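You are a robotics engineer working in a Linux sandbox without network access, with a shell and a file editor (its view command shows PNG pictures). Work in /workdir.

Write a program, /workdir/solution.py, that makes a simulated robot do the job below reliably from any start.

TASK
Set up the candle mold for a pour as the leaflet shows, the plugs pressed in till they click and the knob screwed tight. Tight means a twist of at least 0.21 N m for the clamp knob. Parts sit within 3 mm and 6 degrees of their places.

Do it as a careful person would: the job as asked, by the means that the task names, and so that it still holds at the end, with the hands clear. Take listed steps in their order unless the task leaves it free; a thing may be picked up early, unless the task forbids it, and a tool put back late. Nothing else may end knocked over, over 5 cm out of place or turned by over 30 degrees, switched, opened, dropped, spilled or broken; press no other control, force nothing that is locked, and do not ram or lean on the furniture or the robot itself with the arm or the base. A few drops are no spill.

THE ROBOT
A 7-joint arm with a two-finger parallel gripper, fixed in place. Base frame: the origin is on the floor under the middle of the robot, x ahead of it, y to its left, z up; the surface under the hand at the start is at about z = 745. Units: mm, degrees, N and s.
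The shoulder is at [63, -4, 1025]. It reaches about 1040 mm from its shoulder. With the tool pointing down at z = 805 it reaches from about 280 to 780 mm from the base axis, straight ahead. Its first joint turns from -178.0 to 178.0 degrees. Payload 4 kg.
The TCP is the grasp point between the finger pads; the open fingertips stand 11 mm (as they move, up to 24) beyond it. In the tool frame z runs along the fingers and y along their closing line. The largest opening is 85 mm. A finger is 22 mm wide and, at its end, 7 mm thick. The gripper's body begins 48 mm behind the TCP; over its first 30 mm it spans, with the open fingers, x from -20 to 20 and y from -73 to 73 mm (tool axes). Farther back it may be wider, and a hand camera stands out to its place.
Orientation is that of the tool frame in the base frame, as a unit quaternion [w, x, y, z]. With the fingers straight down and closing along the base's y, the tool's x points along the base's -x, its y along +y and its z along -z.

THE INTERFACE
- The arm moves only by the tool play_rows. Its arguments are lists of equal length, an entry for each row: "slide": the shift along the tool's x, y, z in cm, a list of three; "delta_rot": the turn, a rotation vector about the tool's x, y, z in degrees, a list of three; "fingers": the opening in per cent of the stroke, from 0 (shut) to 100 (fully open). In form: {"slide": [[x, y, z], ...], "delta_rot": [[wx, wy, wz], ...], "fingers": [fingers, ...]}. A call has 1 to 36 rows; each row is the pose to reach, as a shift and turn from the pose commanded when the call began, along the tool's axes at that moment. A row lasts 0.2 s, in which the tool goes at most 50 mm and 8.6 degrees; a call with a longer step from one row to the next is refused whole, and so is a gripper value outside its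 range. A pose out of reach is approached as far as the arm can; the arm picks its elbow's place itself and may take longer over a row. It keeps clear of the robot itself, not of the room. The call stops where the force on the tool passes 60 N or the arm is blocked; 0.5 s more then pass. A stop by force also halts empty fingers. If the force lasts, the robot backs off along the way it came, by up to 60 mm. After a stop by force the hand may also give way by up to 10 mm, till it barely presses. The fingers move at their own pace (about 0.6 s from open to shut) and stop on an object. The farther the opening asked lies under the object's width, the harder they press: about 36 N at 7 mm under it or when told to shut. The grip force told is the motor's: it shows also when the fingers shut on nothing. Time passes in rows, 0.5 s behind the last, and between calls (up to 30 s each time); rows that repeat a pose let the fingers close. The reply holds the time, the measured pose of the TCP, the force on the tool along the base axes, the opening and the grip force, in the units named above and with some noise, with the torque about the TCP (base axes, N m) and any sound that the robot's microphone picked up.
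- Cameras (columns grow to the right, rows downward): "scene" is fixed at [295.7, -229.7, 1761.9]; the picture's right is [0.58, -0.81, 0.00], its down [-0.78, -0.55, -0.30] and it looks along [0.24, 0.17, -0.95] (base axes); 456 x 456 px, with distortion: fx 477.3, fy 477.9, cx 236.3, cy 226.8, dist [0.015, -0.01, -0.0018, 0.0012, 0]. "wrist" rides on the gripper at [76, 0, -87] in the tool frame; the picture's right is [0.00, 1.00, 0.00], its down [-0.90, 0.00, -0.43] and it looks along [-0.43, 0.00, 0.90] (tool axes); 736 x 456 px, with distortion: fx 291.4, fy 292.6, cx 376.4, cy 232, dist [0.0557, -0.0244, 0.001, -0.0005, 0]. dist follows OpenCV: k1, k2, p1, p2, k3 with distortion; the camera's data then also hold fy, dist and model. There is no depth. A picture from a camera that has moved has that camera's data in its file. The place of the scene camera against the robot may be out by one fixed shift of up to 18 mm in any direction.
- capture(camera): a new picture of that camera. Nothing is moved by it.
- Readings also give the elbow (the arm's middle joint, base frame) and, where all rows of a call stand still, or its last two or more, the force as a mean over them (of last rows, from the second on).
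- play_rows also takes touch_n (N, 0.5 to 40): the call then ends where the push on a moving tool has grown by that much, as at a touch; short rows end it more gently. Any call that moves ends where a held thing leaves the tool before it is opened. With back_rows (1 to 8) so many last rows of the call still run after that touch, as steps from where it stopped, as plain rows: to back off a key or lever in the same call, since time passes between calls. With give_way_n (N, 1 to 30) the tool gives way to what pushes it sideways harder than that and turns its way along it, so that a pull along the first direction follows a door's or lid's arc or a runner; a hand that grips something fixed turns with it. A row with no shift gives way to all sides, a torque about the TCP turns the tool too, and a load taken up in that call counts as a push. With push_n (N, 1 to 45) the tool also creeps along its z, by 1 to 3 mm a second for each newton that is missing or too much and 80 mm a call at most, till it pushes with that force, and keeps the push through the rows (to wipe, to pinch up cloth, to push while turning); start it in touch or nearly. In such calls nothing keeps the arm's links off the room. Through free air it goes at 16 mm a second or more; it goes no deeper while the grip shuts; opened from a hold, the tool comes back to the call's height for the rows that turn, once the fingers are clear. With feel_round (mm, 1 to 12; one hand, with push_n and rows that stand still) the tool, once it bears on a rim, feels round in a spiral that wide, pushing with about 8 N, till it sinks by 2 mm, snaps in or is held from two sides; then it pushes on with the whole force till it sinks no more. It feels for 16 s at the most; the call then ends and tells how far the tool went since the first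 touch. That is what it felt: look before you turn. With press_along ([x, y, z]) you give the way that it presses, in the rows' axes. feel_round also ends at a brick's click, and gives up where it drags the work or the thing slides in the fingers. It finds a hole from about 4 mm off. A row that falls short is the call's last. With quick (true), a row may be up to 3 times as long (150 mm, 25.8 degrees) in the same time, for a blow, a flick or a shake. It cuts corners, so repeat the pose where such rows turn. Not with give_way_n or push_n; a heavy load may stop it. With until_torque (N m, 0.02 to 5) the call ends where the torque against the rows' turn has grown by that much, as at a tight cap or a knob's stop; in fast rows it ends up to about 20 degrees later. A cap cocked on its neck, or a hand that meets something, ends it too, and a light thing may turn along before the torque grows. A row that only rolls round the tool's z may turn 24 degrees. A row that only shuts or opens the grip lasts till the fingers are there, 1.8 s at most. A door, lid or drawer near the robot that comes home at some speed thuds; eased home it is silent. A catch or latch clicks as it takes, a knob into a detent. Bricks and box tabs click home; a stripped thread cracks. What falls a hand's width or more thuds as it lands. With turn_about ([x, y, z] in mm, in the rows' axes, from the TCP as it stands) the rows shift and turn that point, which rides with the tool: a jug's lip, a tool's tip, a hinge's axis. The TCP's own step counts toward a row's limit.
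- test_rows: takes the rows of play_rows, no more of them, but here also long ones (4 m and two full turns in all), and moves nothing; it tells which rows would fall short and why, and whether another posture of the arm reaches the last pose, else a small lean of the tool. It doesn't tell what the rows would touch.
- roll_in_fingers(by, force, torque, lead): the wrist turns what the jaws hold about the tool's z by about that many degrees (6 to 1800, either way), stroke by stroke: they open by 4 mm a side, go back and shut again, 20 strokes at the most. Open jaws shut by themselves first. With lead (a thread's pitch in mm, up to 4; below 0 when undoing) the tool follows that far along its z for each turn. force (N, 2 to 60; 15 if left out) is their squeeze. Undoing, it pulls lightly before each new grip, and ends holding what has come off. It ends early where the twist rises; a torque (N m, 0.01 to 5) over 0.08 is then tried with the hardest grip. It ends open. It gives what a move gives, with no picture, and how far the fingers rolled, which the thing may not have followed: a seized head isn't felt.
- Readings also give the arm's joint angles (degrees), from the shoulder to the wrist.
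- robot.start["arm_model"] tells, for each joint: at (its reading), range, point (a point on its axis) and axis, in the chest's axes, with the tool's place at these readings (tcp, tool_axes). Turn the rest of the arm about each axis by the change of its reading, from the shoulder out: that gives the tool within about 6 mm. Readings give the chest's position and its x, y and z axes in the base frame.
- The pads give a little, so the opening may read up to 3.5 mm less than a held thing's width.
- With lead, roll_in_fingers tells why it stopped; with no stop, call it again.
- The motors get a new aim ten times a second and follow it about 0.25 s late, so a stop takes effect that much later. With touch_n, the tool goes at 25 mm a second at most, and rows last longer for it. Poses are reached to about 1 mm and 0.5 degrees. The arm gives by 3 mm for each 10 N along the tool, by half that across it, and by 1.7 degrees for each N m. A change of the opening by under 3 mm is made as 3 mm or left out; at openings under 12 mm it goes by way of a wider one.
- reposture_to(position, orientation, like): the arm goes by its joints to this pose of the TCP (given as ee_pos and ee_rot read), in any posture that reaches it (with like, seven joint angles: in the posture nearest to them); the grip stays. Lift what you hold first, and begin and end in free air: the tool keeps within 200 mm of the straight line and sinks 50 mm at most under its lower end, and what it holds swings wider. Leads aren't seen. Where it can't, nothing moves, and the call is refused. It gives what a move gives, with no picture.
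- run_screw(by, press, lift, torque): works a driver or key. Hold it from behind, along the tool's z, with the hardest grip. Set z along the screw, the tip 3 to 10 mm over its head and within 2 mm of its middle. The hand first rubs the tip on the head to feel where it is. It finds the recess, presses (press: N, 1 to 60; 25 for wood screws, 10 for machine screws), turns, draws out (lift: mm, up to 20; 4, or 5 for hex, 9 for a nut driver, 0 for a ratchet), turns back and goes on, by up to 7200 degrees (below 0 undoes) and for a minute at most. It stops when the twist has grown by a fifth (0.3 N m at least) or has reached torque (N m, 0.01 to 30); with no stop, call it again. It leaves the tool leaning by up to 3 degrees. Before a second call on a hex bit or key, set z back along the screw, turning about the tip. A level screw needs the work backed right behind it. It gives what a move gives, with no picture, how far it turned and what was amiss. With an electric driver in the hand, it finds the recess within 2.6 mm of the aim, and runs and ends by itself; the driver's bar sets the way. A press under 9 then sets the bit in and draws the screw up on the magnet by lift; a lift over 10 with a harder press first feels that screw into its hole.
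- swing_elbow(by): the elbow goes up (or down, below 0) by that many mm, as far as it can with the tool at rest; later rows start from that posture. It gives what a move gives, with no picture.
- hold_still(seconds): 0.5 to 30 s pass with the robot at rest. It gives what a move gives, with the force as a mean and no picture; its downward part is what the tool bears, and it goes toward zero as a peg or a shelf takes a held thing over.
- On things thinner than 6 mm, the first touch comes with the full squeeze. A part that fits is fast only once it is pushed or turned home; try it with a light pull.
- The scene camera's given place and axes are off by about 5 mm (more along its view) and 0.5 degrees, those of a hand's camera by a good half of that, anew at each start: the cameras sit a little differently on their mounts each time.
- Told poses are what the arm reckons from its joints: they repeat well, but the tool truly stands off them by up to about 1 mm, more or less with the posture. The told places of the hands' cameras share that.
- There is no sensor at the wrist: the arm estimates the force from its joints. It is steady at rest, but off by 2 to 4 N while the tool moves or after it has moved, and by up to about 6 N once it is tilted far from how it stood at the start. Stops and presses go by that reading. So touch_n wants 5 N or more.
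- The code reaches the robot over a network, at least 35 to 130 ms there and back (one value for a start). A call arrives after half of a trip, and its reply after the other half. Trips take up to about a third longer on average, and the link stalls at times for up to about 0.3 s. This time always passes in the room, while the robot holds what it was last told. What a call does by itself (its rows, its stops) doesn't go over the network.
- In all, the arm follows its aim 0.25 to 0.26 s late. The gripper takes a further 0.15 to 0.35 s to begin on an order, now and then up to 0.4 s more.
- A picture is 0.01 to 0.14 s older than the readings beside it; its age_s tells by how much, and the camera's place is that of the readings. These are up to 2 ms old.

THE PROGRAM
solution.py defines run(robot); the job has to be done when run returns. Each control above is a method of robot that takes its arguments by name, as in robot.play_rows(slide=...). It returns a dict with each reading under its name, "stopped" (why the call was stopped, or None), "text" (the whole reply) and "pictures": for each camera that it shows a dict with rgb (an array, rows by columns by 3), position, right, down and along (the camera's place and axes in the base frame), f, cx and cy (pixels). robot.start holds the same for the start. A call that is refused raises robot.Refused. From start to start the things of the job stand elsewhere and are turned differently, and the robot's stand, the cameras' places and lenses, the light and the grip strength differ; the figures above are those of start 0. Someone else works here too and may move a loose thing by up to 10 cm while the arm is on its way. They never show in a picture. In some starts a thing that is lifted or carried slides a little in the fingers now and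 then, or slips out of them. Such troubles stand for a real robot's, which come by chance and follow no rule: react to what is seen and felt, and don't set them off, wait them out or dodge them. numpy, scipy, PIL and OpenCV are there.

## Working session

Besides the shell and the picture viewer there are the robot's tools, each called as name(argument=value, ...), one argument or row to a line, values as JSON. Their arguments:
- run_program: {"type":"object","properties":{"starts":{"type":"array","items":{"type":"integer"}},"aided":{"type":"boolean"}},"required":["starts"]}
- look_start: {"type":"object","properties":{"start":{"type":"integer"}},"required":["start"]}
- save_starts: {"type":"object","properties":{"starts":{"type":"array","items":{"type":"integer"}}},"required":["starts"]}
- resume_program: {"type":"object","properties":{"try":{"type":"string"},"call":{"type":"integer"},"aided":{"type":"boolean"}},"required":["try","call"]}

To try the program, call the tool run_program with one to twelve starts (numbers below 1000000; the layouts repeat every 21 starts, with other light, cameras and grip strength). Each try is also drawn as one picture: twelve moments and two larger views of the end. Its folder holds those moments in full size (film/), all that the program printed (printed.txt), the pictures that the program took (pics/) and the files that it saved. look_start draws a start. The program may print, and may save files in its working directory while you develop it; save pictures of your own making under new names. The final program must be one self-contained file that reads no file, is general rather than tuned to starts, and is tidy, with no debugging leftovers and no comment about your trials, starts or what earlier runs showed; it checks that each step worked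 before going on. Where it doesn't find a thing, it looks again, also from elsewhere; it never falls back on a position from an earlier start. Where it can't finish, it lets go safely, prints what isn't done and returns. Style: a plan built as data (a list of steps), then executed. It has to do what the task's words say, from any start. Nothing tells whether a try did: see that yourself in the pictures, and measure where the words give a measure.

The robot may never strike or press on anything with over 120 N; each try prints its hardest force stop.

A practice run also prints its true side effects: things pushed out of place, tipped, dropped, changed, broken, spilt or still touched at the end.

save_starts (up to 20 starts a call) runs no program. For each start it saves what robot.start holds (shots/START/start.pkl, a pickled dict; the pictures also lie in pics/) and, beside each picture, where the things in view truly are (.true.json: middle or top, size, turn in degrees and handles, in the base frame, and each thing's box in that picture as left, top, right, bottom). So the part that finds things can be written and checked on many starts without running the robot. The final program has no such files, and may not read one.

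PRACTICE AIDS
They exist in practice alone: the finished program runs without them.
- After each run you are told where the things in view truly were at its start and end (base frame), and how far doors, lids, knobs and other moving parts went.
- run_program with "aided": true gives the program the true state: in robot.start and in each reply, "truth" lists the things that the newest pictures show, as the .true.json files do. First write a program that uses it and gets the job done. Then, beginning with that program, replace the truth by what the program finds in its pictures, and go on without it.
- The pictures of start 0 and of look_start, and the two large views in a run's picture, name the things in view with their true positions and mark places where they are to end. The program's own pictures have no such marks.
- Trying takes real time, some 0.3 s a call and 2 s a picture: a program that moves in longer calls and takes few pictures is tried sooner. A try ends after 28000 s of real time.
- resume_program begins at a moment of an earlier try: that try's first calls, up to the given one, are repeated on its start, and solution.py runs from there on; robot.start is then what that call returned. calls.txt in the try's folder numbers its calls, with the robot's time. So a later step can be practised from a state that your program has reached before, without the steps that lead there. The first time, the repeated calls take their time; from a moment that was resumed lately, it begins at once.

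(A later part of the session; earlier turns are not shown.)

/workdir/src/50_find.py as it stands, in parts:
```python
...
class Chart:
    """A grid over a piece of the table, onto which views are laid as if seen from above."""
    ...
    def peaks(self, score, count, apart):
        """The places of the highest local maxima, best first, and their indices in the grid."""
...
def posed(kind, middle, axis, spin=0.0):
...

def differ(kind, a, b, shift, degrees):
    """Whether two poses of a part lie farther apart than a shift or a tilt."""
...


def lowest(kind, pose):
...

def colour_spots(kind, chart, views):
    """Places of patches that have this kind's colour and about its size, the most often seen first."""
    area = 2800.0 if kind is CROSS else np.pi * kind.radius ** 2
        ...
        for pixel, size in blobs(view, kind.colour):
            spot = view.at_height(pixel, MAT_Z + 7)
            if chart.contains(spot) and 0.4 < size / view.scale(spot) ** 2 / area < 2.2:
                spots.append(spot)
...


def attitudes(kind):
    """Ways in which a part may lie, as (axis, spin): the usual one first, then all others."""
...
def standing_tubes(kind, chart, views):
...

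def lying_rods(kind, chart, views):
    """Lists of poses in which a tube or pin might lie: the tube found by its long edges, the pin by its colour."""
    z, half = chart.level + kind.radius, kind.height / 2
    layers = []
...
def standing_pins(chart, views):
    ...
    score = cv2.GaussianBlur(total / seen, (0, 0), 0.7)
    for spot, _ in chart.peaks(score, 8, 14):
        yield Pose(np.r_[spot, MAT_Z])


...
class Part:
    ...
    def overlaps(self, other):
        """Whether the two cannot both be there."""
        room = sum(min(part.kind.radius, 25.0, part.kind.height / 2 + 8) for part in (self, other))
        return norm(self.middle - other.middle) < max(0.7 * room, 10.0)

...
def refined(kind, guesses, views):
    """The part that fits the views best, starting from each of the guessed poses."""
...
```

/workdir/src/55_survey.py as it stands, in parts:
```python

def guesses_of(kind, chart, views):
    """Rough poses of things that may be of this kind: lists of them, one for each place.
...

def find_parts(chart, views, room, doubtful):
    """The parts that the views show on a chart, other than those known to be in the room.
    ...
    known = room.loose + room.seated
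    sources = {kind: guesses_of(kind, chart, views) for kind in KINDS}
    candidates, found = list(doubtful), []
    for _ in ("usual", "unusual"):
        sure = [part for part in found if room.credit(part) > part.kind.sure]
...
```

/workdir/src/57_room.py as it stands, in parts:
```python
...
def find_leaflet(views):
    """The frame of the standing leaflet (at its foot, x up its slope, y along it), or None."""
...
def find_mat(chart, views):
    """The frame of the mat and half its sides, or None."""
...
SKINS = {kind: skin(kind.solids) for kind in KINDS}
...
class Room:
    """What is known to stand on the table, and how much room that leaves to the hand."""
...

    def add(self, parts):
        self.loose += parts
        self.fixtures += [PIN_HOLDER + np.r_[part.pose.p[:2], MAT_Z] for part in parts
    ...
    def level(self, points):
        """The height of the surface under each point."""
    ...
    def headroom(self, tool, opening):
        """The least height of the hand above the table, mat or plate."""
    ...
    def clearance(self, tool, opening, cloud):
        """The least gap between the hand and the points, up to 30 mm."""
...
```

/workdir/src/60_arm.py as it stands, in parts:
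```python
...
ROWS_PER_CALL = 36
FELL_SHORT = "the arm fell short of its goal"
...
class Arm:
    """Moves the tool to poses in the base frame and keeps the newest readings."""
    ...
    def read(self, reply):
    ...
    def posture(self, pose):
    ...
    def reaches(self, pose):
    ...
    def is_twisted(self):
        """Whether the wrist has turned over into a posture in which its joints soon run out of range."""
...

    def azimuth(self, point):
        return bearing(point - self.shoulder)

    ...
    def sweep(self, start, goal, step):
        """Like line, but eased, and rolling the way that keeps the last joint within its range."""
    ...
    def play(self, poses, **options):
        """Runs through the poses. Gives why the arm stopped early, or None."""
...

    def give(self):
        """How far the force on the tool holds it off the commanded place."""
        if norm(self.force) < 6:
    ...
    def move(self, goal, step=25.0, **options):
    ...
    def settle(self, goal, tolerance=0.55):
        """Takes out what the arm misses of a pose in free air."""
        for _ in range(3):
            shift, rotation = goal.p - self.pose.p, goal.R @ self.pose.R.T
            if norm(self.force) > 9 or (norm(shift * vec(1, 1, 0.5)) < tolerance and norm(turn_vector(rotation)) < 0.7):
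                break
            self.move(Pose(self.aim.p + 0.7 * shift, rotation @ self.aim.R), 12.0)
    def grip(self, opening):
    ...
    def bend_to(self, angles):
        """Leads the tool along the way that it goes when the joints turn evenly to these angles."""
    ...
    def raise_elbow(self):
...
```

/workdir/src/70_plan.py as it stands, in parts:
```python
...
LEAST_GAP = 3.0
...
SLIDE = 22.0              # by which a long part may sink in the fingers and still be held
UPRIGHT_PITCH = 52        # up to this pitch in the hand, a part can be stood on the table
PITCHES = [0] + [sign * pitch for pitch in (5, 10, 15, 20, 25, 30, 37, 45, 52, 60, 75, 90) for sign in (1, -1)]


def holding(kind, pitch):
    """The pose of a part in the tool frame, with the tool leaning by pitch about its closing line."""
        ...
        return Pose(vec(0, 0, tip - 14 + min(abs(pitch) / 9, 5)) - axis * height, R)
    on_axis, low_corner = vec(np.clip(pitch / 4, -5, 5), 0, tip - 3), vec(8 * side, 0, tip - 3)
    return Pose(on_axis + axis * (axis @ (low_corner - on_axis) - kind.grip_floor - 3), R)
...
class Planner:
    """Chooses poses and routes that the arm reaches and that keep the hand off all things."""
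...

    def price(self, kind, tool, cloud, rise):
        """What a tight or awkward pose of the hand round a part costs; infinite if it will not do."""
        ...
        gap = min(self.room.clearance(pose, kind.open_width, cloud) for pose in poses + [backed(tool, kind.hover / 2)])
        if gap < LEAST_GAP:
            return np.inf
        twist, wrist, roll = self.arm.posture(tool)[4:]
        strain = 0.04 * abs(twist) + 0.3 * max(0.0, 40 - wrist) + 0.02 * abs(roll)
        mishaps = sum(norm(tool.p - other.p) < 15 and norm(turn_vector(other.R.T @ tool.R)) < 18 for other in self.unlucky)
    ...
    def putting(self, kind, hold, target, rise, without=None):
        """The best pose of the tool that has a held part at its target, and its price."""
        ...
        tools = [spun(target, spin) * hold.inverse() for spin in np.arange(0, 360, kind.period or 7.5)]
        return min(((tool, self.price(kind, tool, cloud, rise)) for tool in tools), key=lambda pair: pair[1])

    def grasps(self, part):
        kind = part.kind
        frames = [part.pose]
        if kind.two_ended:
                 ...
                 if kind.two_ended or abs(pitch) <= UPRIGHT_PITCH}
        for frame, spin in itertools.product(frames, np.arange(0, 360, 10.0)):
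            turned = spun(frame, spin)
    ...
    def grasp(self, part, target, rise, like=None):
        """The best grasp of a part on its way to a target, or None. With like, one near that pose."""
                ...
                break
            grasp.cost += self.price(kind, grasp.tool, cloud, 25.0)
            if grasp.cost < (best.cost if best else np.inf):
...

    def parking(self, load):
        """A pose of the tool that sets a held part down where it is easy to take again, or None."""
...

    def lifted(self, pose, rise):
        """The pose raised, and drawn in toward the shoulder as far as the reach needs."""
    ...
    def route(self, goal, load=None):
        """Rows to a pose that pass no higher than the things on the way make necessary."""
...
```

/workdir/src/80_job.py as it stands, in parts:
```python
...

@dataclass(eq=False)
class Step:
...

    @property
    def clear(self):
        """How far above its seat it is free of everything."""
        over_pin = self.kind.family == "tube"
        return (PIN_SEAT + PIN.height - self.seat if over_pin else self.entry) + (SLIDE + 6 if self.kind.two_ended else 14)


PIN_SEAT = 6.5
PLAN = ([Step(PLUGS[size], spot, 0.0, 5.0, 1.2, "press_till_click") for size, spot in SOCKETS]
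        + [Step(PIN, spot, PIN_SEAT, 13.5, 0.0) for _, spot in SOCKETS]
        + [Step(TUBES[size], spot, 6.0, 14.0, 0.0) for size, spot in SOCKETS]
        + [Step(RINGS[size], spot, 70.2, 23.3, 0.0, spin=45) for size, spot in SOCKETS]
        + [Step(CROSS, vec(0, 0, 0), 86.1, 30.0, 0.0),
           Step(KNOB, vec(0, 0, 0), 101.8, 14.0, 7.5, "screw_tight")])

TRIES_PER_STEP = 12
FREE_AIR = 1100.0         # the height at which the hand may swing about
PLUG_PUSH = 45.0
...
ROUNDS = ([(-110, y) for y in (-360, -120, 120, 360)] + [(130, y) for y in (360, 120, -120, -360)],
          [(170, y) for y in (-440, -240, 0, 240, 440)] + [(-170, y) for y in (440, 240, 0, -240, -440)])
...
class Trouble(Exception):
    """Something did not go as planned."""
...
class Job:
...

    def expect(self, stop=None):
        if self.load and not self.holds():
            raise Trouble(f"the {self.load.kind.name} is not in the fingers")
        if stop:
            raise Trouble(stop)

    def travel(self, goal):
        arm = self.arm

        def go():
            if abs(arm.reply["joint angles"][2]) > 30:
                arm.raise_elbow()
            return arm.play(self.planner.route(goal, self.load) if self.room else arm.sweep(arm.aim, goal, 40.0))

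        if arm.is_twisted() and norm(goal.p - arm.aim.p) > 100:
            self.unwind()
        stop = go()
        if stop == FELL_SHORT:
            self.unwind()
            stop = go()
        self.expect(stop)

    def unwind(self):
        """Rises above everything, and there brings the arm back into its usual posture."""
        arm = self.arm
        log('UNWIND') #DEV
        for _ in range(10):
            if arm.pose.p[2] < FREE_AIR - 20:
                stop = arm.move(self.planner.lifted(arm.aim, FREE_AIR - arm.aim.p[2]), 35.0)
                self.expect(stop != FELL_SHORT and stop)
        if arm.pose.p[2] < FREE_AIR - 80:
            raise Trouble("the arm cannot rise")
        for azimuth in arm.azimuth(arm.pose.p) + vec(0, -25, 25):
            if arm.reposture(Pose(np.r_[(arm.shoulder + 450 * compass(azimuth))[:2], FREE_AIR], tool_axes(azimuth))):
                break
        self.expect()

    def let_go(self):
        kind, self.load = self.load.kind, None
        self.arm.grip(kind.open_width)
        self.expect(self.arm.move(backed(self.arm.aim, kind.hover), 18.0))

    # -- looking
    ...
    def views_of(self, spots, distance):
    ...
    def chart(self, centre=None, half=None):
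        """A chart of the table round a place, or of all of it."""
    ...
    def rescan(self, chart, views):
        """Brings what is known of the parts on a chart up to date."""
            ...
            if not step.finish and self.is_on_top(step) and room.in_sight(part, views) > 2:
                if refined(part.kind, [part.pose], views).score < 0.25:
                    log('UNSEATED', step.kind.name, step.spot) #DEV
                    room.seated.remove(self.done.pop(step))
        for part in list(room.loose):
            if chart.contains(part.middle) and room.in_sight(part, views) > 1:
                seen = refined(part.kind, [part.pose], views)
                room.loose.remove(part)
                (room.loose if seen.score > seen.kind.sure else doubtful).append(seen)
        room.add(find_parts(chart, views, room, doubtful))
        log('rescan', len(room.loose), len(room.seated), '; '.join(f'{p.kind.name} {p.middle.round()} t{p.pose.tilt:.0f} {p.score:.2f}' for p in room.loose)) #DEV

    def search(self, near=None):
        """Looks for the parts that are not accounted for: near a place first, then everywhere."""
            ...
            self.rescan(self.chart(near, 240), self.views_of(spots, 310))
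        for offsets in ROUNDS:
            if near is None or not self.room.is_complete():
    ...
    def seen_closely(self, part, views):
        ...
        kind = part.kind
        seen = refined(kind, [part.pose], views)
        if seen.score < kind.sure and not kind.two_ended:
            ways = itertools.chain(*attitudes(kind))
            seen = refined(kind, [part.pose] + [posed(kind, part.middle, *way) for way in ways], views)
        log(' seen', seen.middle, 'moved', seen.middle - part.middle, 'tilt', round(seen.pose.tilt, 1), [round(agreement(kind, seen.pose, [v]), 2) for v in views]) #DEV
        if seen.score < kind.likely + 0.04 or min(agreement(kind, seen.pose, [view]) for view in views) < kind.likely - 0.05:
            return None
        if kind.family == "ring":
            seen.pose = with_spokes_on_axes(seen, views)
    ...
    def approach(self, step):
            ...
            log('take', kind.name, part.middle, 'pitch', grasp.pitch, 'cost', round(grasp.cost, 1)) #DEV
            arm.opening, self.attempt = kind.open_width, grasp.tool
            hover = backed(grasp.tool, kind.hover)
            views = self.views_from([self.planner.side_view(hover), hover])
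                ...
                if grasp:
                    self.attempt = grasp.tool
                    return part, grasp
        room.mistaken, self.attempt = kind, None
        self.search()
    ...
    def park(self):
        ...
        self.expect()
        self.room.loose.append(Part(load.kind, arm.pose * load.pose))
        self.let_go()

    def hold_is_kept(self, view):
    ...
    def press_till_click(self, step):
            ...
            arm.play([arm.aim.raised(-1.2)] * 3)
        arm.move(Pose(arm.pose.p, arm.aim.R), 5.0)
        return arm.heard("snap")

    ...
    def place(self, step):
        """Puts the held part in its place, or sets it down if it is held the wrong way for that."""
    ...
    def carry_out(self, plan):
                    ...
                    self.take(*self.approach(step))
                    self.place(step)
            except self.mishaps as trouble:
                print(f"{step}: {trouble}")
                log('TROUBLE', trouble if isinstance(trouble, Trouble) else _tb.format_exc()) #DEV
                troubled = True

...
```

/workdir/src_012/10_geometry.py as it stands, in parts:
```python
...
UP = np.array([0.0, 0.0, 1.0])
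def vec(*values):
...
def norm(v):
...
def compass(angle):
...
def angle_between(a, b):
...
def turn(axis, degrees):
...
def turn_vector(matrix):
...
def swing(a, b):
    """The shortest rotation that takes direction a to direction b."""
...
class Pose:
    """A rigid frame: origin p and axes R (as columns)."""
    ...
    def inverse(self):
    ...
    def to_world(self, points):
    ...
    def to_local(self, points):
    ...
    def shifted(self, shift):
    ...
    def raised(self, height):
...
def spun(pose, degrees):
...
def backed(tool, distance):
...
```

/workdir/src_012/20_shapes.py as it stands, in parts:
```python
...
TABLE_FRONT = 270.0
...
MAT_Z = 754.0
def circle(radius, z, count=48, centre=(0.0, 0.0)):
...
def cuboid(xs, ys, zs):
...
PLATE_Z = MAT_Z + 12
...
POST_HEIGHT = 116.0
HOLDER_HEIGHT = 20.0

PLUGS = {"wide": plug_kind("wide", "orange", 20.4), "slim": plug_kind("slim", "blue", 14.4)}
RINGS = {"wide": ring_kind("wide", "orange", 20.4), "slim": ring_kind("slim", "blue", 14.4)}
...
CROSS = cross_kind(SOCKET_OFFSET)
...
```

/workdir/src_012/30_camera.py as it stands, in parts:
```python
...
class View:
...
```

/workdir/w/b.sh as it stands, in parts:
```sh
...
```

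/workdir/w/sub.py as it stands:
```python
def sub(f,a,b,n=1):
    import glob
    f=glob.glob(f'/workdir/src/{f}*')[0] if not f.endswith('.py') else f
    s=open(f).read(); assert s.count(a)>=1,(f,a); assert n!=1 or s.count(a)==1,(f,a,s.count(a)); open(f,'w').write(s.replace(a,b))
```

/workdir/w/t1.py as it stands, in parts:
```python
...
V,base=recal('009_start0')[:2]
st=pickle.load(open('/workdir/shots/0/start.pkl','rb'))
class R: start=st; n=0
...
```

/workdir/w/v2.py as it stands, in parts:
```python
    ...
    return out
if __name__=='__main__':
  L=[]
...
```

```bash
cd /workdir && python - <<'E'
exec(open('/workdir/w/sub.py').read())
def between(f,a,b,new):
    import glob
    f=glob.glob(f'/workdir/src/{f}*')[0]; s=open(f).read(); i=s.index(a); j=s.index(b,i) if b else len(s); open(f,'w').write(s[:i]+new+s[j:])
open('/workdir/w/sub.py','a').write('''
def between(f,a,b,new):
    import glob
    f=glob.glob(f'/workdir/src/{f}*')[0]; s=open(f).read(); i=s.index(a); j=s.index(b,i) if b else len(s); open(f,'w').write(s[:i]+new+s[j:])
''')
# ---- arm
sub('60','''    def azimuth(self, point):
''','''    def is_awkward(self, pose):
        """Whether the wrist would be near to straight or to the end of its range."""
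        twist, wrist = self.posture(pose)[4:6]
        return abs(twist) > 60 or not 30 < wrist < 100

    def azimuth(self, point):
''')
sub('60','''    def give(self):
''','''    def follow(self, poses, careful):
        """Like play, but raises the elbow where it has sunk aside: if careful, after every few rows."""
        count, limit = (8, 14) if careful else (ROWS_PER_CALL, 30)
        for first in range(0, len(poses), count):
            if abs(self.joints[2]) > limit:
                self.raise_elbow()
            if stop := self.play(poses[first:first + count]):
                return stop
        return None

    def give(self):
''')
# ---- job: moving
between('80','    def expect(self','    def let_go','''    def expect(self, stop=None):
        if self.load and not self.holds():
            raise Trouble(f"the {self.load.kind.name} is not in the fingers")
        if stop and stop != FELL_SHORT:
            raise Trouble(stop)

    def travel(self, goal):
        arm = self.arm
        if arm.is_twisted() and norm(goal.p - arm.aim.p) > 100:
            self.unwind()
        for again in (False, True):
            rows = self.planner.route(goal, self.load) if self.room else arm.sweep(arm.aim, goal, 40.0)
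            stop = arm.follow(rows, careful=again or any(map(arm.is_awkward, rows)))
            self.expect(stop)
            if not stop:
                return
            self.unwind()
        raise Trouble(FELL_SHORT)

    def unwind(self):
        """Rises above everything, and there brings the arm back into its usual posture."""
        arm = self.arm
        log('UNWIND') #DEV
        for _ in range(4):
            stop = arm.move(self.planner.lifted(arm.aim, FREE_AIR - arm.aim.p[2]), 35.0)
            self.expect(stop)
            if not stop:
                break
            self.expect(arm.move(spun(arm.aim, np.copysign(20, arm.joints[6]))))
        azimuth, (twist, wrist, roll) = np.clip(arm.azimuth(arm.pose.p), -20, 30), arm.joints[4:]
        bent = np.copysign(35, wrist)
        for wrist_joints in ((twist, bent, roll / 2), (0, bent, 0), (0, 75, 0)):
            self.expect(arm.bend_to(vec(azimuth, 5, 0, 100, *wrist_joints)))

''')
sub('80','FREE_AIR = 1100.0 ','FREE_AIR = 1050.0 ')
sub('80','TRIES_PER_STEP = 12','TRIES_PER_STEP = 20')
sub('80','''        kind, self.load = self.load.kind, None
        self.arm.grip(kind.open_width)
        self.expect(self.arm.move(backed(self.arm.aim, kind.hover), 18.0))
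''','''        load, self.load = self.load, None
        self.arm.grip(open_width(load.kind, load.pose))
        self.expect(self.arm.move(backed(self.arm.aim, load.kind.hover), 18.0))
''')
sub('80','''        arm.move(Pose(arm.pose.p, arm.aim.R), 5.0)
        return''','''        for _ in range(3):
            if arm.force[2] > 10:
                arm.move(Pose(arm.pose.p, arm.aim.R), 5.0)
        return''')
# ---- job: looking
sub('80','''                if refined(part.kind, [part.pose], views).score < 0.25:
                    log('UNSEATED', step.kind.name, step.spot) #DEV
                    room.seated.remove(self.done.pop(step))
''','''                seen = refined(part.kind, [part.pose], views)
                log(' still', step, seen.middle - part.middle, round(seen.pose.tilt, 1), round(seen.score, 2)) #DEV
                if seen.score < 0.25 or seen.score > seen.kind.likely and differ(seen.kind, seen.pose, part.pose, 6.0, 9.0):
                    log('UNSEATED', step.kind.name, step.spot) #DEV
                    room.seated.remove(self.done.pop(step))
                    doubtful.append(seen)
''')
between('80','    def search(self','        for offsets in ROUNDS','''    def inspect(self, place):
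        """Looks at a place from four sides."""
        middle = vec(np.clip(place[0], 420, self.base.p[0] + 110), place[1])
        spots = [middle + offset for offset in ((-60, -80), (-60, 80), (60, 80), (60, -80))]
        self.rescan(self.chart(place, 240), self.views_of(spots, 310))

    def search(self, near=None):
        """Looks for the parts that are not accounted for: near a place first, then everywhere."""
        base = self.base.p
        if near is not None:
            self.inspect(near)
''')
between('80','        seen = refined(kind, [part.pose], views)\n        if seen.score < kind.sure and not',"        log(' seen'",'''        seen = refined(kind, [part.pose], views)
        if not kind.two_ended:
            options = [seen, refined(kind, [flipped(kind, seen.pose)], views)]
            if seen.score < kind.sure:
                options.append(refined(kind, [posed(kind, part.middle, *way) for way in itertools.chain(*attitudes(kind))], views))
            log(' ways', [(round(o.pose.tilt), round(o.score, 2), round(self.room.unrest(o), 2)) for o in options]) #DEV
            seen = max(options, key=lambda option: option.score - self.room.unrest(option))
''')
sub('80','''            arm.opening, self.attempt = kind.open_width, grasp.tool
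''','''            arm.opening, self.attempt = open_width(kind, grasp.hold), grasp.tool
''')
sub('80','''                    self.attempt = grasp.tool
                    return part, grasp
''','''                    arm.opening, self.attempt = open_width(kind, grasp.hold), grasp.tool
                    return part, grasp
''')
sub('80','''        self.room.loose.append(Part(load.kind, arm.pose * load.pose))
        self.let_go()
''','''        part = Part(load.kind, arm.pose * load.pose)
        self.room.loose.append(part)
        self.let_go()
        if part.pose.tilt > 8 and not part.kind.two_ended:
            self.search(part.middle)
''')
sub('80','''                    self.place(step)
''','''                    self.place(step)
                    layer = [other for other in plan if other.kind.family == step.kind.family]
                    if not step.finish and all(other in self.done for other in layer):
                        self.inspect(self.base.p)
''')
# ---- room
sub('57','''    def add(self, parts):
''','''    def unrest(self, part):
        """What speaks against a part's pose because it is sunk into its floor or floats above it."""
        surface = part.pose.to_world(SKINS[part.kind])
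        above = surface[:, 2].min() - min(self.level(surface).min(), PLATE_Z)
        return float(np.interp(above, (-3.5, -1.5, 2.5, 5), (0.2, 0, 0, 0.1)))

    def add(self, parts):
''')
# ---- finding
sub('50','''def differ(kind''','''def flipped(kind, pose):
    return pose * Pose(UP * kind.height, np.diag([1.0, -1.0, -1.0]))


def differ(kind''')
sub('50','''        room = sum(min(''','''        if self.kind is other.kind is PIN:
            ends = self.pose.to_local(other.pose.to_world([vec(0, 0, 0), UP * PIN.height]))
            return np.hypot(ends[:, 0], ends[:, 1]).mean() < 10 and abs(ends[:, 2].mean() - PIN.height / 2) < PIN.height
        room = sum(min(''')
sub('50','''    for spot, _ in chart.peaks(score, 8, 14):
        yield Pose(np.r_[spot, MAT_Z])
''','''    for spot, cell in chart.peaks(score, 8, 14):
        yield Pose(np.r_[spot, PLATE_Z + PIN_SEAT if chart.level[cell] > MAT_Z else MAT_Z])
''')
sub('80','PIN_SEAT = 6.5\n','')
sub('20','HOLDER_HEIGHT = 20.0\n','PIN_SEAT = 6.5\nHOLDER_HEIGHT = 20.0\n')
sub('20','''    @property
    def open_width(self):
        return 2 * self.grip_radius + 13

''','')
# ---- planner
between('70','UPRIGHT_PITCH = 52','def holding','''UPRIGHT_PITCH = 52        # up to this pitch in the hand, a part can be stood on the table
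PITCHES = (0, 5, 10, 15, 20, 25, 30, 37, 45, 52, 60, 75, 90, 105, 122, 128, 135, 142)


''')
between('70','    on_axis, low_corner =','@dataclass','''    if UPRIGHT_PITCH < abs(pitch) < 120:
        return Pose(vec(0, 0, tip - 8) - axis * kind.height / 2, R)
    on_axis, low_corner = vec(np.clip(pitch / 4, -5, 5), 0, tip - 3), vec(8 * side, 0, tip - 3)
    if abs(pitch) > 120:
        on_axis, low_corner = on_axis * vec(-1, 1, 1), low_corner * vec(-1, 1, 1)
    height = kind.grip_floor + 3 if abs(pitch) <= UPRIGHT_PITCH else kind.height - 5.5
    return Pose(on_axis + axis * (axis @ (low_corner - on_axis) - height), R)


def pitch_of(hold):
    return angle_between(hold.axis, -UP)


def open_width(kind, hold):
    """The opening at which the fingers pass on both sides of a part."""
    return 2 * (kind.grip_radius if pitch_of(hold) < UPRIGHT_PITCH + 4 or kind is CROSS else kind.radius) + 13


''')
between('70','    def price(self','        if gap < LEAST_GAP','''    def price(self, kind, hold, tool, cloud, rise):
        """What a tight or awkward pose of the hand round a part costs; infinite if it will not do."""
        poses, wide = [tool, backed(tool, kind.hover), tool.raised(rise)], open_width(kind, hold)
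        if not all(self.arm.reaches(pose) for pose in poses):
            return np.inf
        if min(self.room.headroom(tool, opening) for opening in (wide, 2 * kind.grip_radius)) < -0.5:
            return np.inf
        gap = min(self.room.clearance(pose, wide, cloud) for pose in poses + [backed(tool, kind.hover / 2)])
''')
sub('70','0.3 * max(0.0, 40 - wrist)','0.3 * max(0.0, 40 - wrist, wrist - 90)')
sub('70','self.price(kind, tool, cloud, rise)) for tool in tools)','self.price(kind, hold, tool, cloud, rise)) for tool in tools)')
sub('70','self.price(kind, grasp.tool, cloud, 25.0)','self.price(kind, grasp.hold, grasp.tool, cloud, 25.0)')
between('70','        frames = [part.pose]','        for frame, spin in','''        frames = [part.pose, flipped(kind, part.pose)] if kind.two_ended else [part.pose]
        most = 90 if kind.two_ended else UPRIGHT_PITCH if kind is CROSS else 180
        holds = {sign * pitch: holding(kind, sign * pitch).inverse() for pitch in PITCHES if pitch <= most for sign in (1, -1)}
''')
between('70','    def parking(self','    def lifted(self','''    def free_spots(self, size):
        """Level places with room for a thing of this radius, the handiest first."""
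        room, cloud, rim, spots = self.room, self.room.cloud(), circle(size + 10, 0, 16), []
        for spot in room.base.p + cuboid(np.arange(-260, 141, 20), np.arange(-400, 401, 20), (0,)):
            levels = room.level(spot + rim)
            free = np.linalg.norm(cloud[:, :2] - spot[:2], axis=1).min() - size
            if (levels.min() == levels.max() <= MAT_Z and free > 25 and spot[0] > 380
                    and 340 < norm((spot - self.arm.shoulder)[:2]) < 650):
                cost = norm((spot - self.arm.pose.p)[:2]) + 0.5 * norm(spot - room.base.p) + 6 * max(0, 60 - free)
                spots.append((cost, np.r_[spot[:2], levels[0]]))
        return [spot for _, spot in sorted(spots, key=lambda pair: pair[0])[:25]]

    def parking(self, load):
        """A pose of the tool that sets a held part down where it is easy to take again, or None.

        A tube or pin that cannot be stood is laid down. Other parts are set down as nearly upright
        as the hand can lean, and tip the rest of the way by themselves.
        """
        kind, hold, pitch, cloud = load.kind, load.pose, pitch_of(load.pose), self.room.cloud()
        if kind.two_ended:
            tilts = [90] if kind is PIN else [0, 90]
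        else:
            tilts = np.arange(max(pitch - 68, 0), pitch + 1, 4)
        for tilt in tilts:
            upward = turn(np.cross(hold.axis, -UP), tilt) @ hold.axis
            if angle_between(upward, -UP) > 69:
                continue
            for spot in self.free_spots(kind.height / 2 if kind.two_ended and tilt else kind.radius):
                tools = []
                for spin in range(0, 360, 15):
                    tool = Pose(spot, turn(UP, spin) @ swing(upward, UP))
                    tools.append(tool.shifted(spot - np.r_[kind.middle(tool * hold)[:2], lowest(kind, tool * hold)]))
                prices = [self.price(kind, hold, tool, cloud, 25.0) + 0.03 * norm(turn_vector(self.arm.pose.R.T @ tool.R))
                          for tool in tools]
                if min(prices) < 18:
                    return tools[int(np.argmin(prices))]
        return None

''')
E
grep -n "open_width" src/* | cut -c1-150; python - <<'E'
exec(open('/workdir/w/lib.py').read())
for k in (RINGS['wide'],PLUGS['slim'],KNOB):
    for p in (0,45,90,122,-135):
        h=holding(k,p); tip=fingertip_reach(2*k.grip_radius)
        print(k.name,p,'corners in part frame',h.to_local([vec(11,0,tip),vec(-11,0,tip)]).round(1).tolist(),round(pitch_of(h)),open_width(k,h))
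E
```

```text
src/70_plan.py:37:def open_width(kind, hold):
src/70_plan.py:59:        poses, wide = [tool, backed(tool, kind.hover), tool.raised(rise)], open_width(kind, hold)
src/80_job.py:111:        self.arm.grip(open_width(load.kind, load.pose))
src/80_job.py:271:            arm.opening, self.attempt = open_width(kind, grasp.hold), grasp.tool
src/80_job.py:284:                    arm.opening, self.attempt = open_width(kind, grasp.hold), grasp.tool
wide ring 0 corners in part frame [[11.0, 0.0, 7.0], [-11.0, 0.0, 7.0]] 0 61.5
wide ring 45 corners in part frame [[2.1, 0.0, 5.8], [-13.4, 0.0, 21.3]] 45 61.5
wide ring 90 corners in part frame [[-8.0, 0.0, -3.0], [-8.0, 0.0, 19.0]] 90 61.5
wide ring 122 corners in part frame [[-11.0, 0.0, -4.0], [0.6, 0.0, 14.6]] 122 61.5
wide ring -135 corners in part frame [[-2.1, 0.0, 14.7], [13.4, 0.0, -0.8]] 135 61.5
slim plug 0 corners in part frame [[11.0, 0.0, 7.0], [-11.0, 0.0, 7.0]] 0 41.8
slim plug 45 corners in part frame [[2.1, 0.0, 5.8], [-13.4, 0.0, 21.3]] 45 41.8
slim plug 90 corners in part frame [[-8.0, 0.0, -1.0], [-8.0, 0.0, 21.0]] 90 51.0
slim plug 122 corners in part frame [[-11.0, 0.0, -0.0], [0.6, 0.0, 18.6]] 122 51.0
slim plug -135 corners in part frame [[-2.1, 0.0, 18.7], [13.4, 0.0, 3.2]] 135 51.0
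knob 0 corners in part frame [[11.0, 0.0, 6.0], [-11.0, 0.0, 6.0]] 0 45.0
knob 45 corners in part frame [[2.1, 0.0, 4.8], [-13.4, 0.0, 20.3]] 45 45.0
knob 90 corners in part frame [[-8.0, 0.0, -2.0], [-8.0, 0.0, 20.0]] 90 45.0
knob 122 corners in part frame [[-11.0, 0.0, -2.0], [0.6, 0.0, 16.6]] 122 45.0
knob -135 corners in part frame [[-2.1, 0.0, 16.7], [13.4, 0.0, 1.2]] 135 45.0
```

```bash
cd /workdir && python - <<'E'
exec(open('/workdir/w/sub.py').read())
sub('50','''def colour_spots(kind, chart, views):
    """Places of patches that have this kind's colour and about its size, the most often seen first."""''','''def colour_spots(kind, chart, views, z):
    """Places at height z of patches that have this kind's colour and about its size, the most often seen first."""''')
sub('50','spot = view.at_height(pixel, MAT_Z + 7)','spot = view.at_height(pixel, z)')
sub('50','0.4 < size / view.scale(spot) ** 2 / area < 2.2','0.3 < size / view.scale(spot) ** 2 / area < 2.2')
sub('50','def lying_rods(kind, chart, views):','def lying_rods(kind, chart, views, lift=0.0):')
sub('50','z, half = chart.level + kind.radius, kind.height / 2','z, half = chart.level + kind.radius + lift, kind.height / 2')
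between('55','def guesses_of(','def find_parts','''def guesses_of(kind, chart, views, room):
    """Rough poses of things that may be of this kind: lists of them, one for each place.

    They come in three lots: as such a part usually rests, as it may after a fall, and on the mold.
    """
    mold = Chart(room.base.p - 130, room.base.p + 130, room)
    if kind.two_ended:
        standing = list(standing_pins(chart, views) if kind is PIN else standing_tubes(kind, chart, views))
        yield [[pose] for pose in standing]
        tipped = [turn(compass(a), 14) @ UP for a in range(0, 360, 60)]
        yield ([[posed(kind, pose.p + (UP - axis / 2) * kind.height, axis) for axis in tipped] for pose in standing]
               + list(lying_rods(kind, chart, views)))
        yield [guesses for lift in (9, 18) for guesses in lying_rods(kind, mold, views, lift)]
    else:
        spots, (usual, others) = colour_spots(kind, chart, views, MAT_Z + 7), attitudes(kind)
        for ways in (usual, others):
            yield [[posed(kind, spot, *way) for way in ways] for spot in spots]
        spots = [spot for lift in (14, 40, 70, 95) for spot in colour_spots(kind, mold, views, PLATE_Z + lift)]
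        yield [[posed(kind, spot, *way) for way in usual + others] for spot in spots]


''')
sub('55','guesses_of(kind, chart, views) for kind','guesses_of(kind, chart, views, room) for kind')
sub('55','for _ in ("usual", "unusual"):','for _ in range(3):')
E
w/b.sh && python -c "import solution"; rm -f log.txt views.pkl
cat > w/v8.py <<'E'
exec(open('/workdir/w/lib.py').read())
# start 35: the search after the pin fell, with four plugs and one pin seated
V,base=recal('013_start35')[:2]; table=Chart((TABLE_FRONT,-600),(950,800))
room=Room(base,find_mat(table,V[1:15]),find_leaflet(V[1:15]))
room.add(find_parts(Chart(vec(TABLE_FRONT,base.p[1]-560),vec(base.p[0]+340,base.p[1]+560),room),V[1:15],room,[]))
room.loose=[p for p in room.loose if p.kind.family!='plug' and not (p.kind is PIN and p.middle[1]<40)]
room.seated=[Part(s.kind,Pose(base.to_world(s.spot+UP*s.seat))) for s in PLAN[:5]]
t0=time.time(); f=find_parts(Chart(vec(367,-107),vec(847,373),room),V[58:62],room,[])
print(round(time.time()-t0,1),[(p.kind.name,p.middle,round(p.pose.tilt),round(p.score,2)) for p in f])
print([(p.middle.round(),round(p.pose.tilt),round(p.score,2)) for p in sorted(find_parts.candidates,key=lambda p:-p.score)[:8]])
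sheet([draw(v,[(p.kind,p.pose) for p in f],half=60,zoom=3) for v in V[58:62]],4)
E
python w/v8.py
```

```text
5.0 [('pin', array([629.87, 121.48, 755.79]), 90, 0.66)]
[(array([621., 281., 816.]), 2, 0.89), (array([711.,  66., 798.]), 3, 0.87), (array([716., 102., 799.]), 11, 0.71), (array([630., 121., 756.]), 90, 0.66), (array([629., 130., 797.]), 5, 0.47), (array([610., 313., 816.]), 3, 0.45), (array([735.,  34., 754.]), 89, 0.43), (array([630., 128., 796.]), 7, 0.43)]
```

View /workdir/w/m.png

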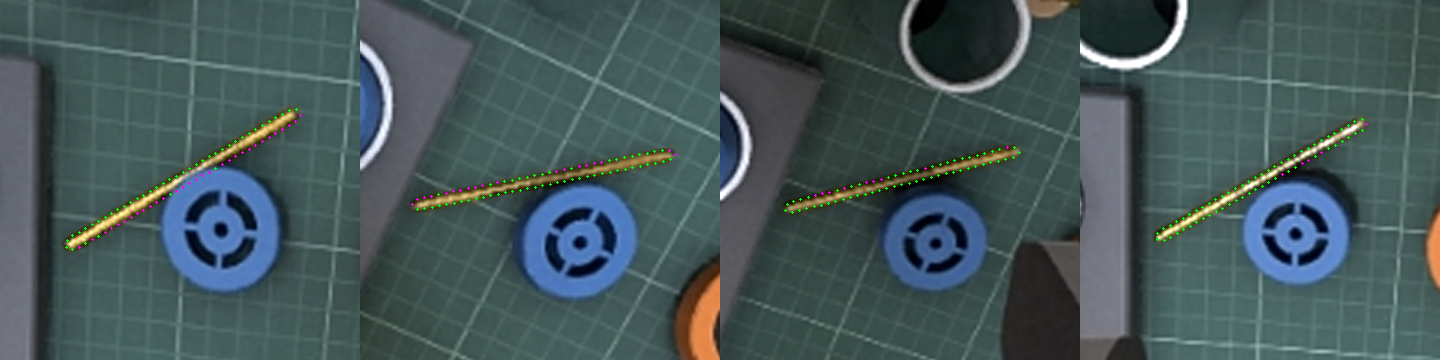

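```bash
cd /workdir && cat > w/mc.py <<'E'
exec(open('/workdir/w/lib.py').read())
import os,types
class R0: start=pickle.load(open('/workdir/shots/0/start.pkl','rb'))
def getroom(run):
    c=f'/tmp/room_{run}.pkl'
    if not os.path.exists(c):
        V,base=recal(run)[:2]; V=V[1:15]; table=Chart((TABLE_FRONT,-600),(950,800)); mat,leaf=find_mat(table,V),find_leaflet(V)
        room=Room(base,mat,leaf); f=find_parts(Chart(vec(TABLE_FRONT,base.p[1]-560),vec(base.p[0]+340,base.p[1]+560),room),V,room,[])
        pickle.dump(((base.p,base.R),((mat[0].p,mat[0].R),mat[1]),(leaf.p,leaf.R),[(KINDS.index(p.kind),p.pose.p,p.pose.R) for p in f]),open(c,'wb'))
    b,m,l,f=pickle.load(open(c,'rb')); room=Room(Pose(*b),(Pose(*m[0]),m[1]),Pose(*l)); room.add([Part(KINDS[k],Pose(p,R)) for k,p,R in f]); return room
def tgt(room,s): return spun(Pose(room.base.to_world(s.spot+UP*s.seat),room.base.R),s.spin)
def trial(run,fam,tilt,rng):
    room=getroom(run); i=rng.choice([i for i,s in enumerate(PLAN) if s.kind.family==fam]); step=PLAN[i]; kind=step.kind
    for s in PLAN[:i+1]:
        p=next(p for p in room.loose if p.kind is s.kind); room.loose.remove(p)
        if s is not step: room.seated.append(Part(s.kind,tgt(room,s)))
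    cloud=room.cloud()
    for _ in range(200):
        xy=p.middle+(tgt(room,step).p-p.middle)*rng.random()+rng.normal(0,30,3); pose=posed(kind,xy,turn(compass(rng.uniform(0,360)),tilt)@UP,rng.uniform(0,90))
        sk=pose.to_world(np.vstack(kind.solids+[SKINS[kind]])); lv=room.level(sk)
        if lv.min()!=lv.max(): continue
        pose=pose.raised((PLATE_Z if lv[0]>MAT_Z else lv[0])-sk[:,2].min())
        q=pose.to_local(cloud); g=np.hypot(np.maximum(np.hypot(q[:,0],q[:,1])-kind.radius,0),np.maximum(abs(q[:,2]-kind.height/2)-kind.height/2,0)).min()
        if g>2: break
    else: return None
    part=Part(kind,pose); room.loose.append(part); arm=Arm(R0); pl=Planner(arm,room)
    return pl,part,step,tgt(room,step),lv[0]>MAT_Z
if __name__=='__main__':
  rng=np.random.default_rng(1); runs=['013_start31','013_start35','013_start47','013_start51']
  for spec in sys.argv[2:]:
    fam,tilt=spec.split(':'); tilt=float(tilt); out=[]; t0=time.time()
    for n in range(int(sys.argv[1])):
        t=trial(runs[n%4],fam,tilt,rng)
        if not t: continue
        pl,part,step,T,on=t; g=pl.grasp(part,T,step.clear); tag='^' if on else ''
        if not g:
            near=sorted([p for p in pl.room.loose if p is not part],key=lambda p:norm(p.middle-part.middle))[:3]; why='X'
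            for p in near:
                pl.room.loose.remove(p); ok=pl.grasp(part,T,step.clear); pl.room.loose.append(p)
                if ok: why='n'; break
            out.append(tag+why); continue
        pl.room.loose.remove(part)
        if pl.putting(part.kind,g.hold,T,step.clear)[1]<np.inf: out.append(f'{tag}{g.pitch}'); continue
        pl.arm.pose=g.tool; k=pl.parking(Part(part.kind,g.hold)); out.append(f'{tag}{g.pitch}>'+(str(round((k*g.hold).tilt)) if k else 'None'))
    print(spec,round(time.time()-t0),'s',' '.join(out),flush=True)
E
python w/mc.py 4 pin:90 >/dev/null; (timeout 500 python w/mc.py 32 pin:90 tube:90 > /tmp/a.txt &  timeout 500 python w/mc.py 12 ring:90 ring:180 plug:110 plug:180 knob:90 knob:180 > /tmp/b.txt; wait); cat /tmp/a.txt /tmp/b.txt
```

```text
pin:90 17 s 75>90 X -90>90 X X n n X 45 n X X X -45 n X 90>90 X n 60 ^X n X -75>90 X X 75>90 X X X 52 -75>90
tube:90 15 s -60>0 37>0 75>90 75>90 75>90 X 75>90 -60>0 X 37>0 -52>0 75>90 X 52>0 60>0 -45>0 75>90 75>90 60>0 75>90 37>0 -52>0 -60>0 -45>0 -52>0 -52>0 -90>90 -75>90 -60>0 37>0 37>0 n
ring:90 17 s -45>4 -45>0 -90>30 52>4 -90>30 -52>0 -75>19 75>27 45>0 -52>0 37>0 105>53
ring:180 26 s X -135>71 142>94 122>74 -135>71 128>80 -135>71 -135>71 X 122>74 122>70 122>74
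plug:110 18 s 105>53 ^-105>41 75>27 90>38 -105>37 -122>58 75>27 105>57 105>53 -105>41 -105>37 -90>26
plug:180 14 s ^X -135>71 122>74 -142>74 ^X -135>71 X -142>74 135>83 n ^X 142>94
knob:90 10 s 37>0 X ^X -45>0 37>0 X 75>39 X 37>0 X -45>0 90>42
knob:180 28 s -135>75 -142>78 122>74 122>74 122>74 -142>82 122>74 X 122>74 142>94 -135>75 122>74
```

```bash
cd /workdir && cat > w/mc2.py <<'E'
src=open('/workdir/w/mc.py').read().split("if __name__")[0]; exec(src)
import collections
rng=np.random.default_rng(1); runs=['013_start31','013_start35','013_start47','013_start51']; L=[]
fam,tilt=sys.argv[1].split(':')
for n in range(int(sys.argv[2])):
    t=trial(runs[n%4],fam,float(tilt),rng)
    if not t: continue
    pl,part,step,T,on=t
    if pl.grasp(part,T,step.clear): continue
    room,kind=pl.room,part.kind; cloud=room.cloud(part.middle,part); C=collections.Counter(); best=-1
    for g in pl.grasps(part):
        poses=[g.tool,backed(g.tool,kind.hover),g.tool.raised(25)]; w=open_width(kind,g.hold)
        if not all(pl.arm.reaches(p) for p in poses): C['reach']+=1
        elif min(room.headroom(g.tool,o) for o in (w,2*kind.grip_radius))<-.5: C['head']+=1
        else: C['gap']+=1; best=max(best,min(room.clearance(p,w,cloud) for p in poses))
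    print(part.middle.round(),dict(C),round(best,1))
    im=np.full((300,300,3),255,np.uint8); P=lambda q:(int(150-(q[1]-part.middle[1])*1.2),int(150-(q[0]-part.middle[0])*1.2))
    cv2.polylines(im,[np.array([P(q) for q in room.floors[0][0].to_world([(76,76,0),(76,-76,0),(-76,-76,0),(-76,76,0)])])],True,(0,0,0))
    for q in cloud[np.argsort(cloud[:,2])]: h=int(np.clip((q[2]-754)*2.5,0,255)); cv2.circle(im,P(q),1,(255-h,150,h),-1)
    for q in part.pose.to_world(SKINS[kind]): cv2.circle(im,P(q),2,(0,0,0),-1)
    im[0]=im[:,0]=0; L.append(im)
sheet(L[:15],5)
E
python w/mc2.py pin:90 32
```

```text
[665.  75. 756.] {'head': 102, 'reach': 134} -1
[672. 150. 756.] {'reach': 144, 'head': 100} -1
[709.  27. 756.] {'reach': 160, 'head': 80} -1
[649. 118. 756.] {'reach': 131, 'gap': 18, 'head': 95} 0.0
[681. 152. 756.] {'reach': 155, 'gap': 11, 'head': 74} 0.0
[639.  52. 756.] {'reach': 146, 'head': 98} -1
[646.  78. 756.] {'reach': 130, 'head': 95, 'gap': 19} 0.0
[693. 186. 756.] {'reach': 156, 'head': 88} -1
[692. -25. 756.] {'reach': 157, 'head': 83} -1
[667. 117. 756.] {'reach': 140, 'head': 96} -1
[639. 142. 756.] {'reach': 133, 'head': 96, 'gap': 15} 0.0
[633.  32. 756.] {'head': 98, 'reach': 142} -1
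[669. 193. 756.] {'reach': 152, 'head': 92} -1
[666. 188. 756.] {'head': 91, 'reach': 151, 'gap': 2} 0.0
[589. 106. 768.] {'reach': 119, 'head': 125} -1
[727. 130. 756.] {'head': 71, 'reach': 159, 'gap': 14} 0.0
[677. 168. 756.] {'reach': 154, 'head': 76, 'gap': 14} 0.0
[603.  53. 756.] {'reach': 143, 'head': 101} -1
[687.  78. 756.] {'reach': 154, 'head': 86} -1
[645.  17. 756.] {'reach': 142, 'head': 98} -1
[678. -80. 756.] {'reach': 142, 'head': 102} -1
[683. -32. 756.] {'reach': 147, 'head': 93} -1
```

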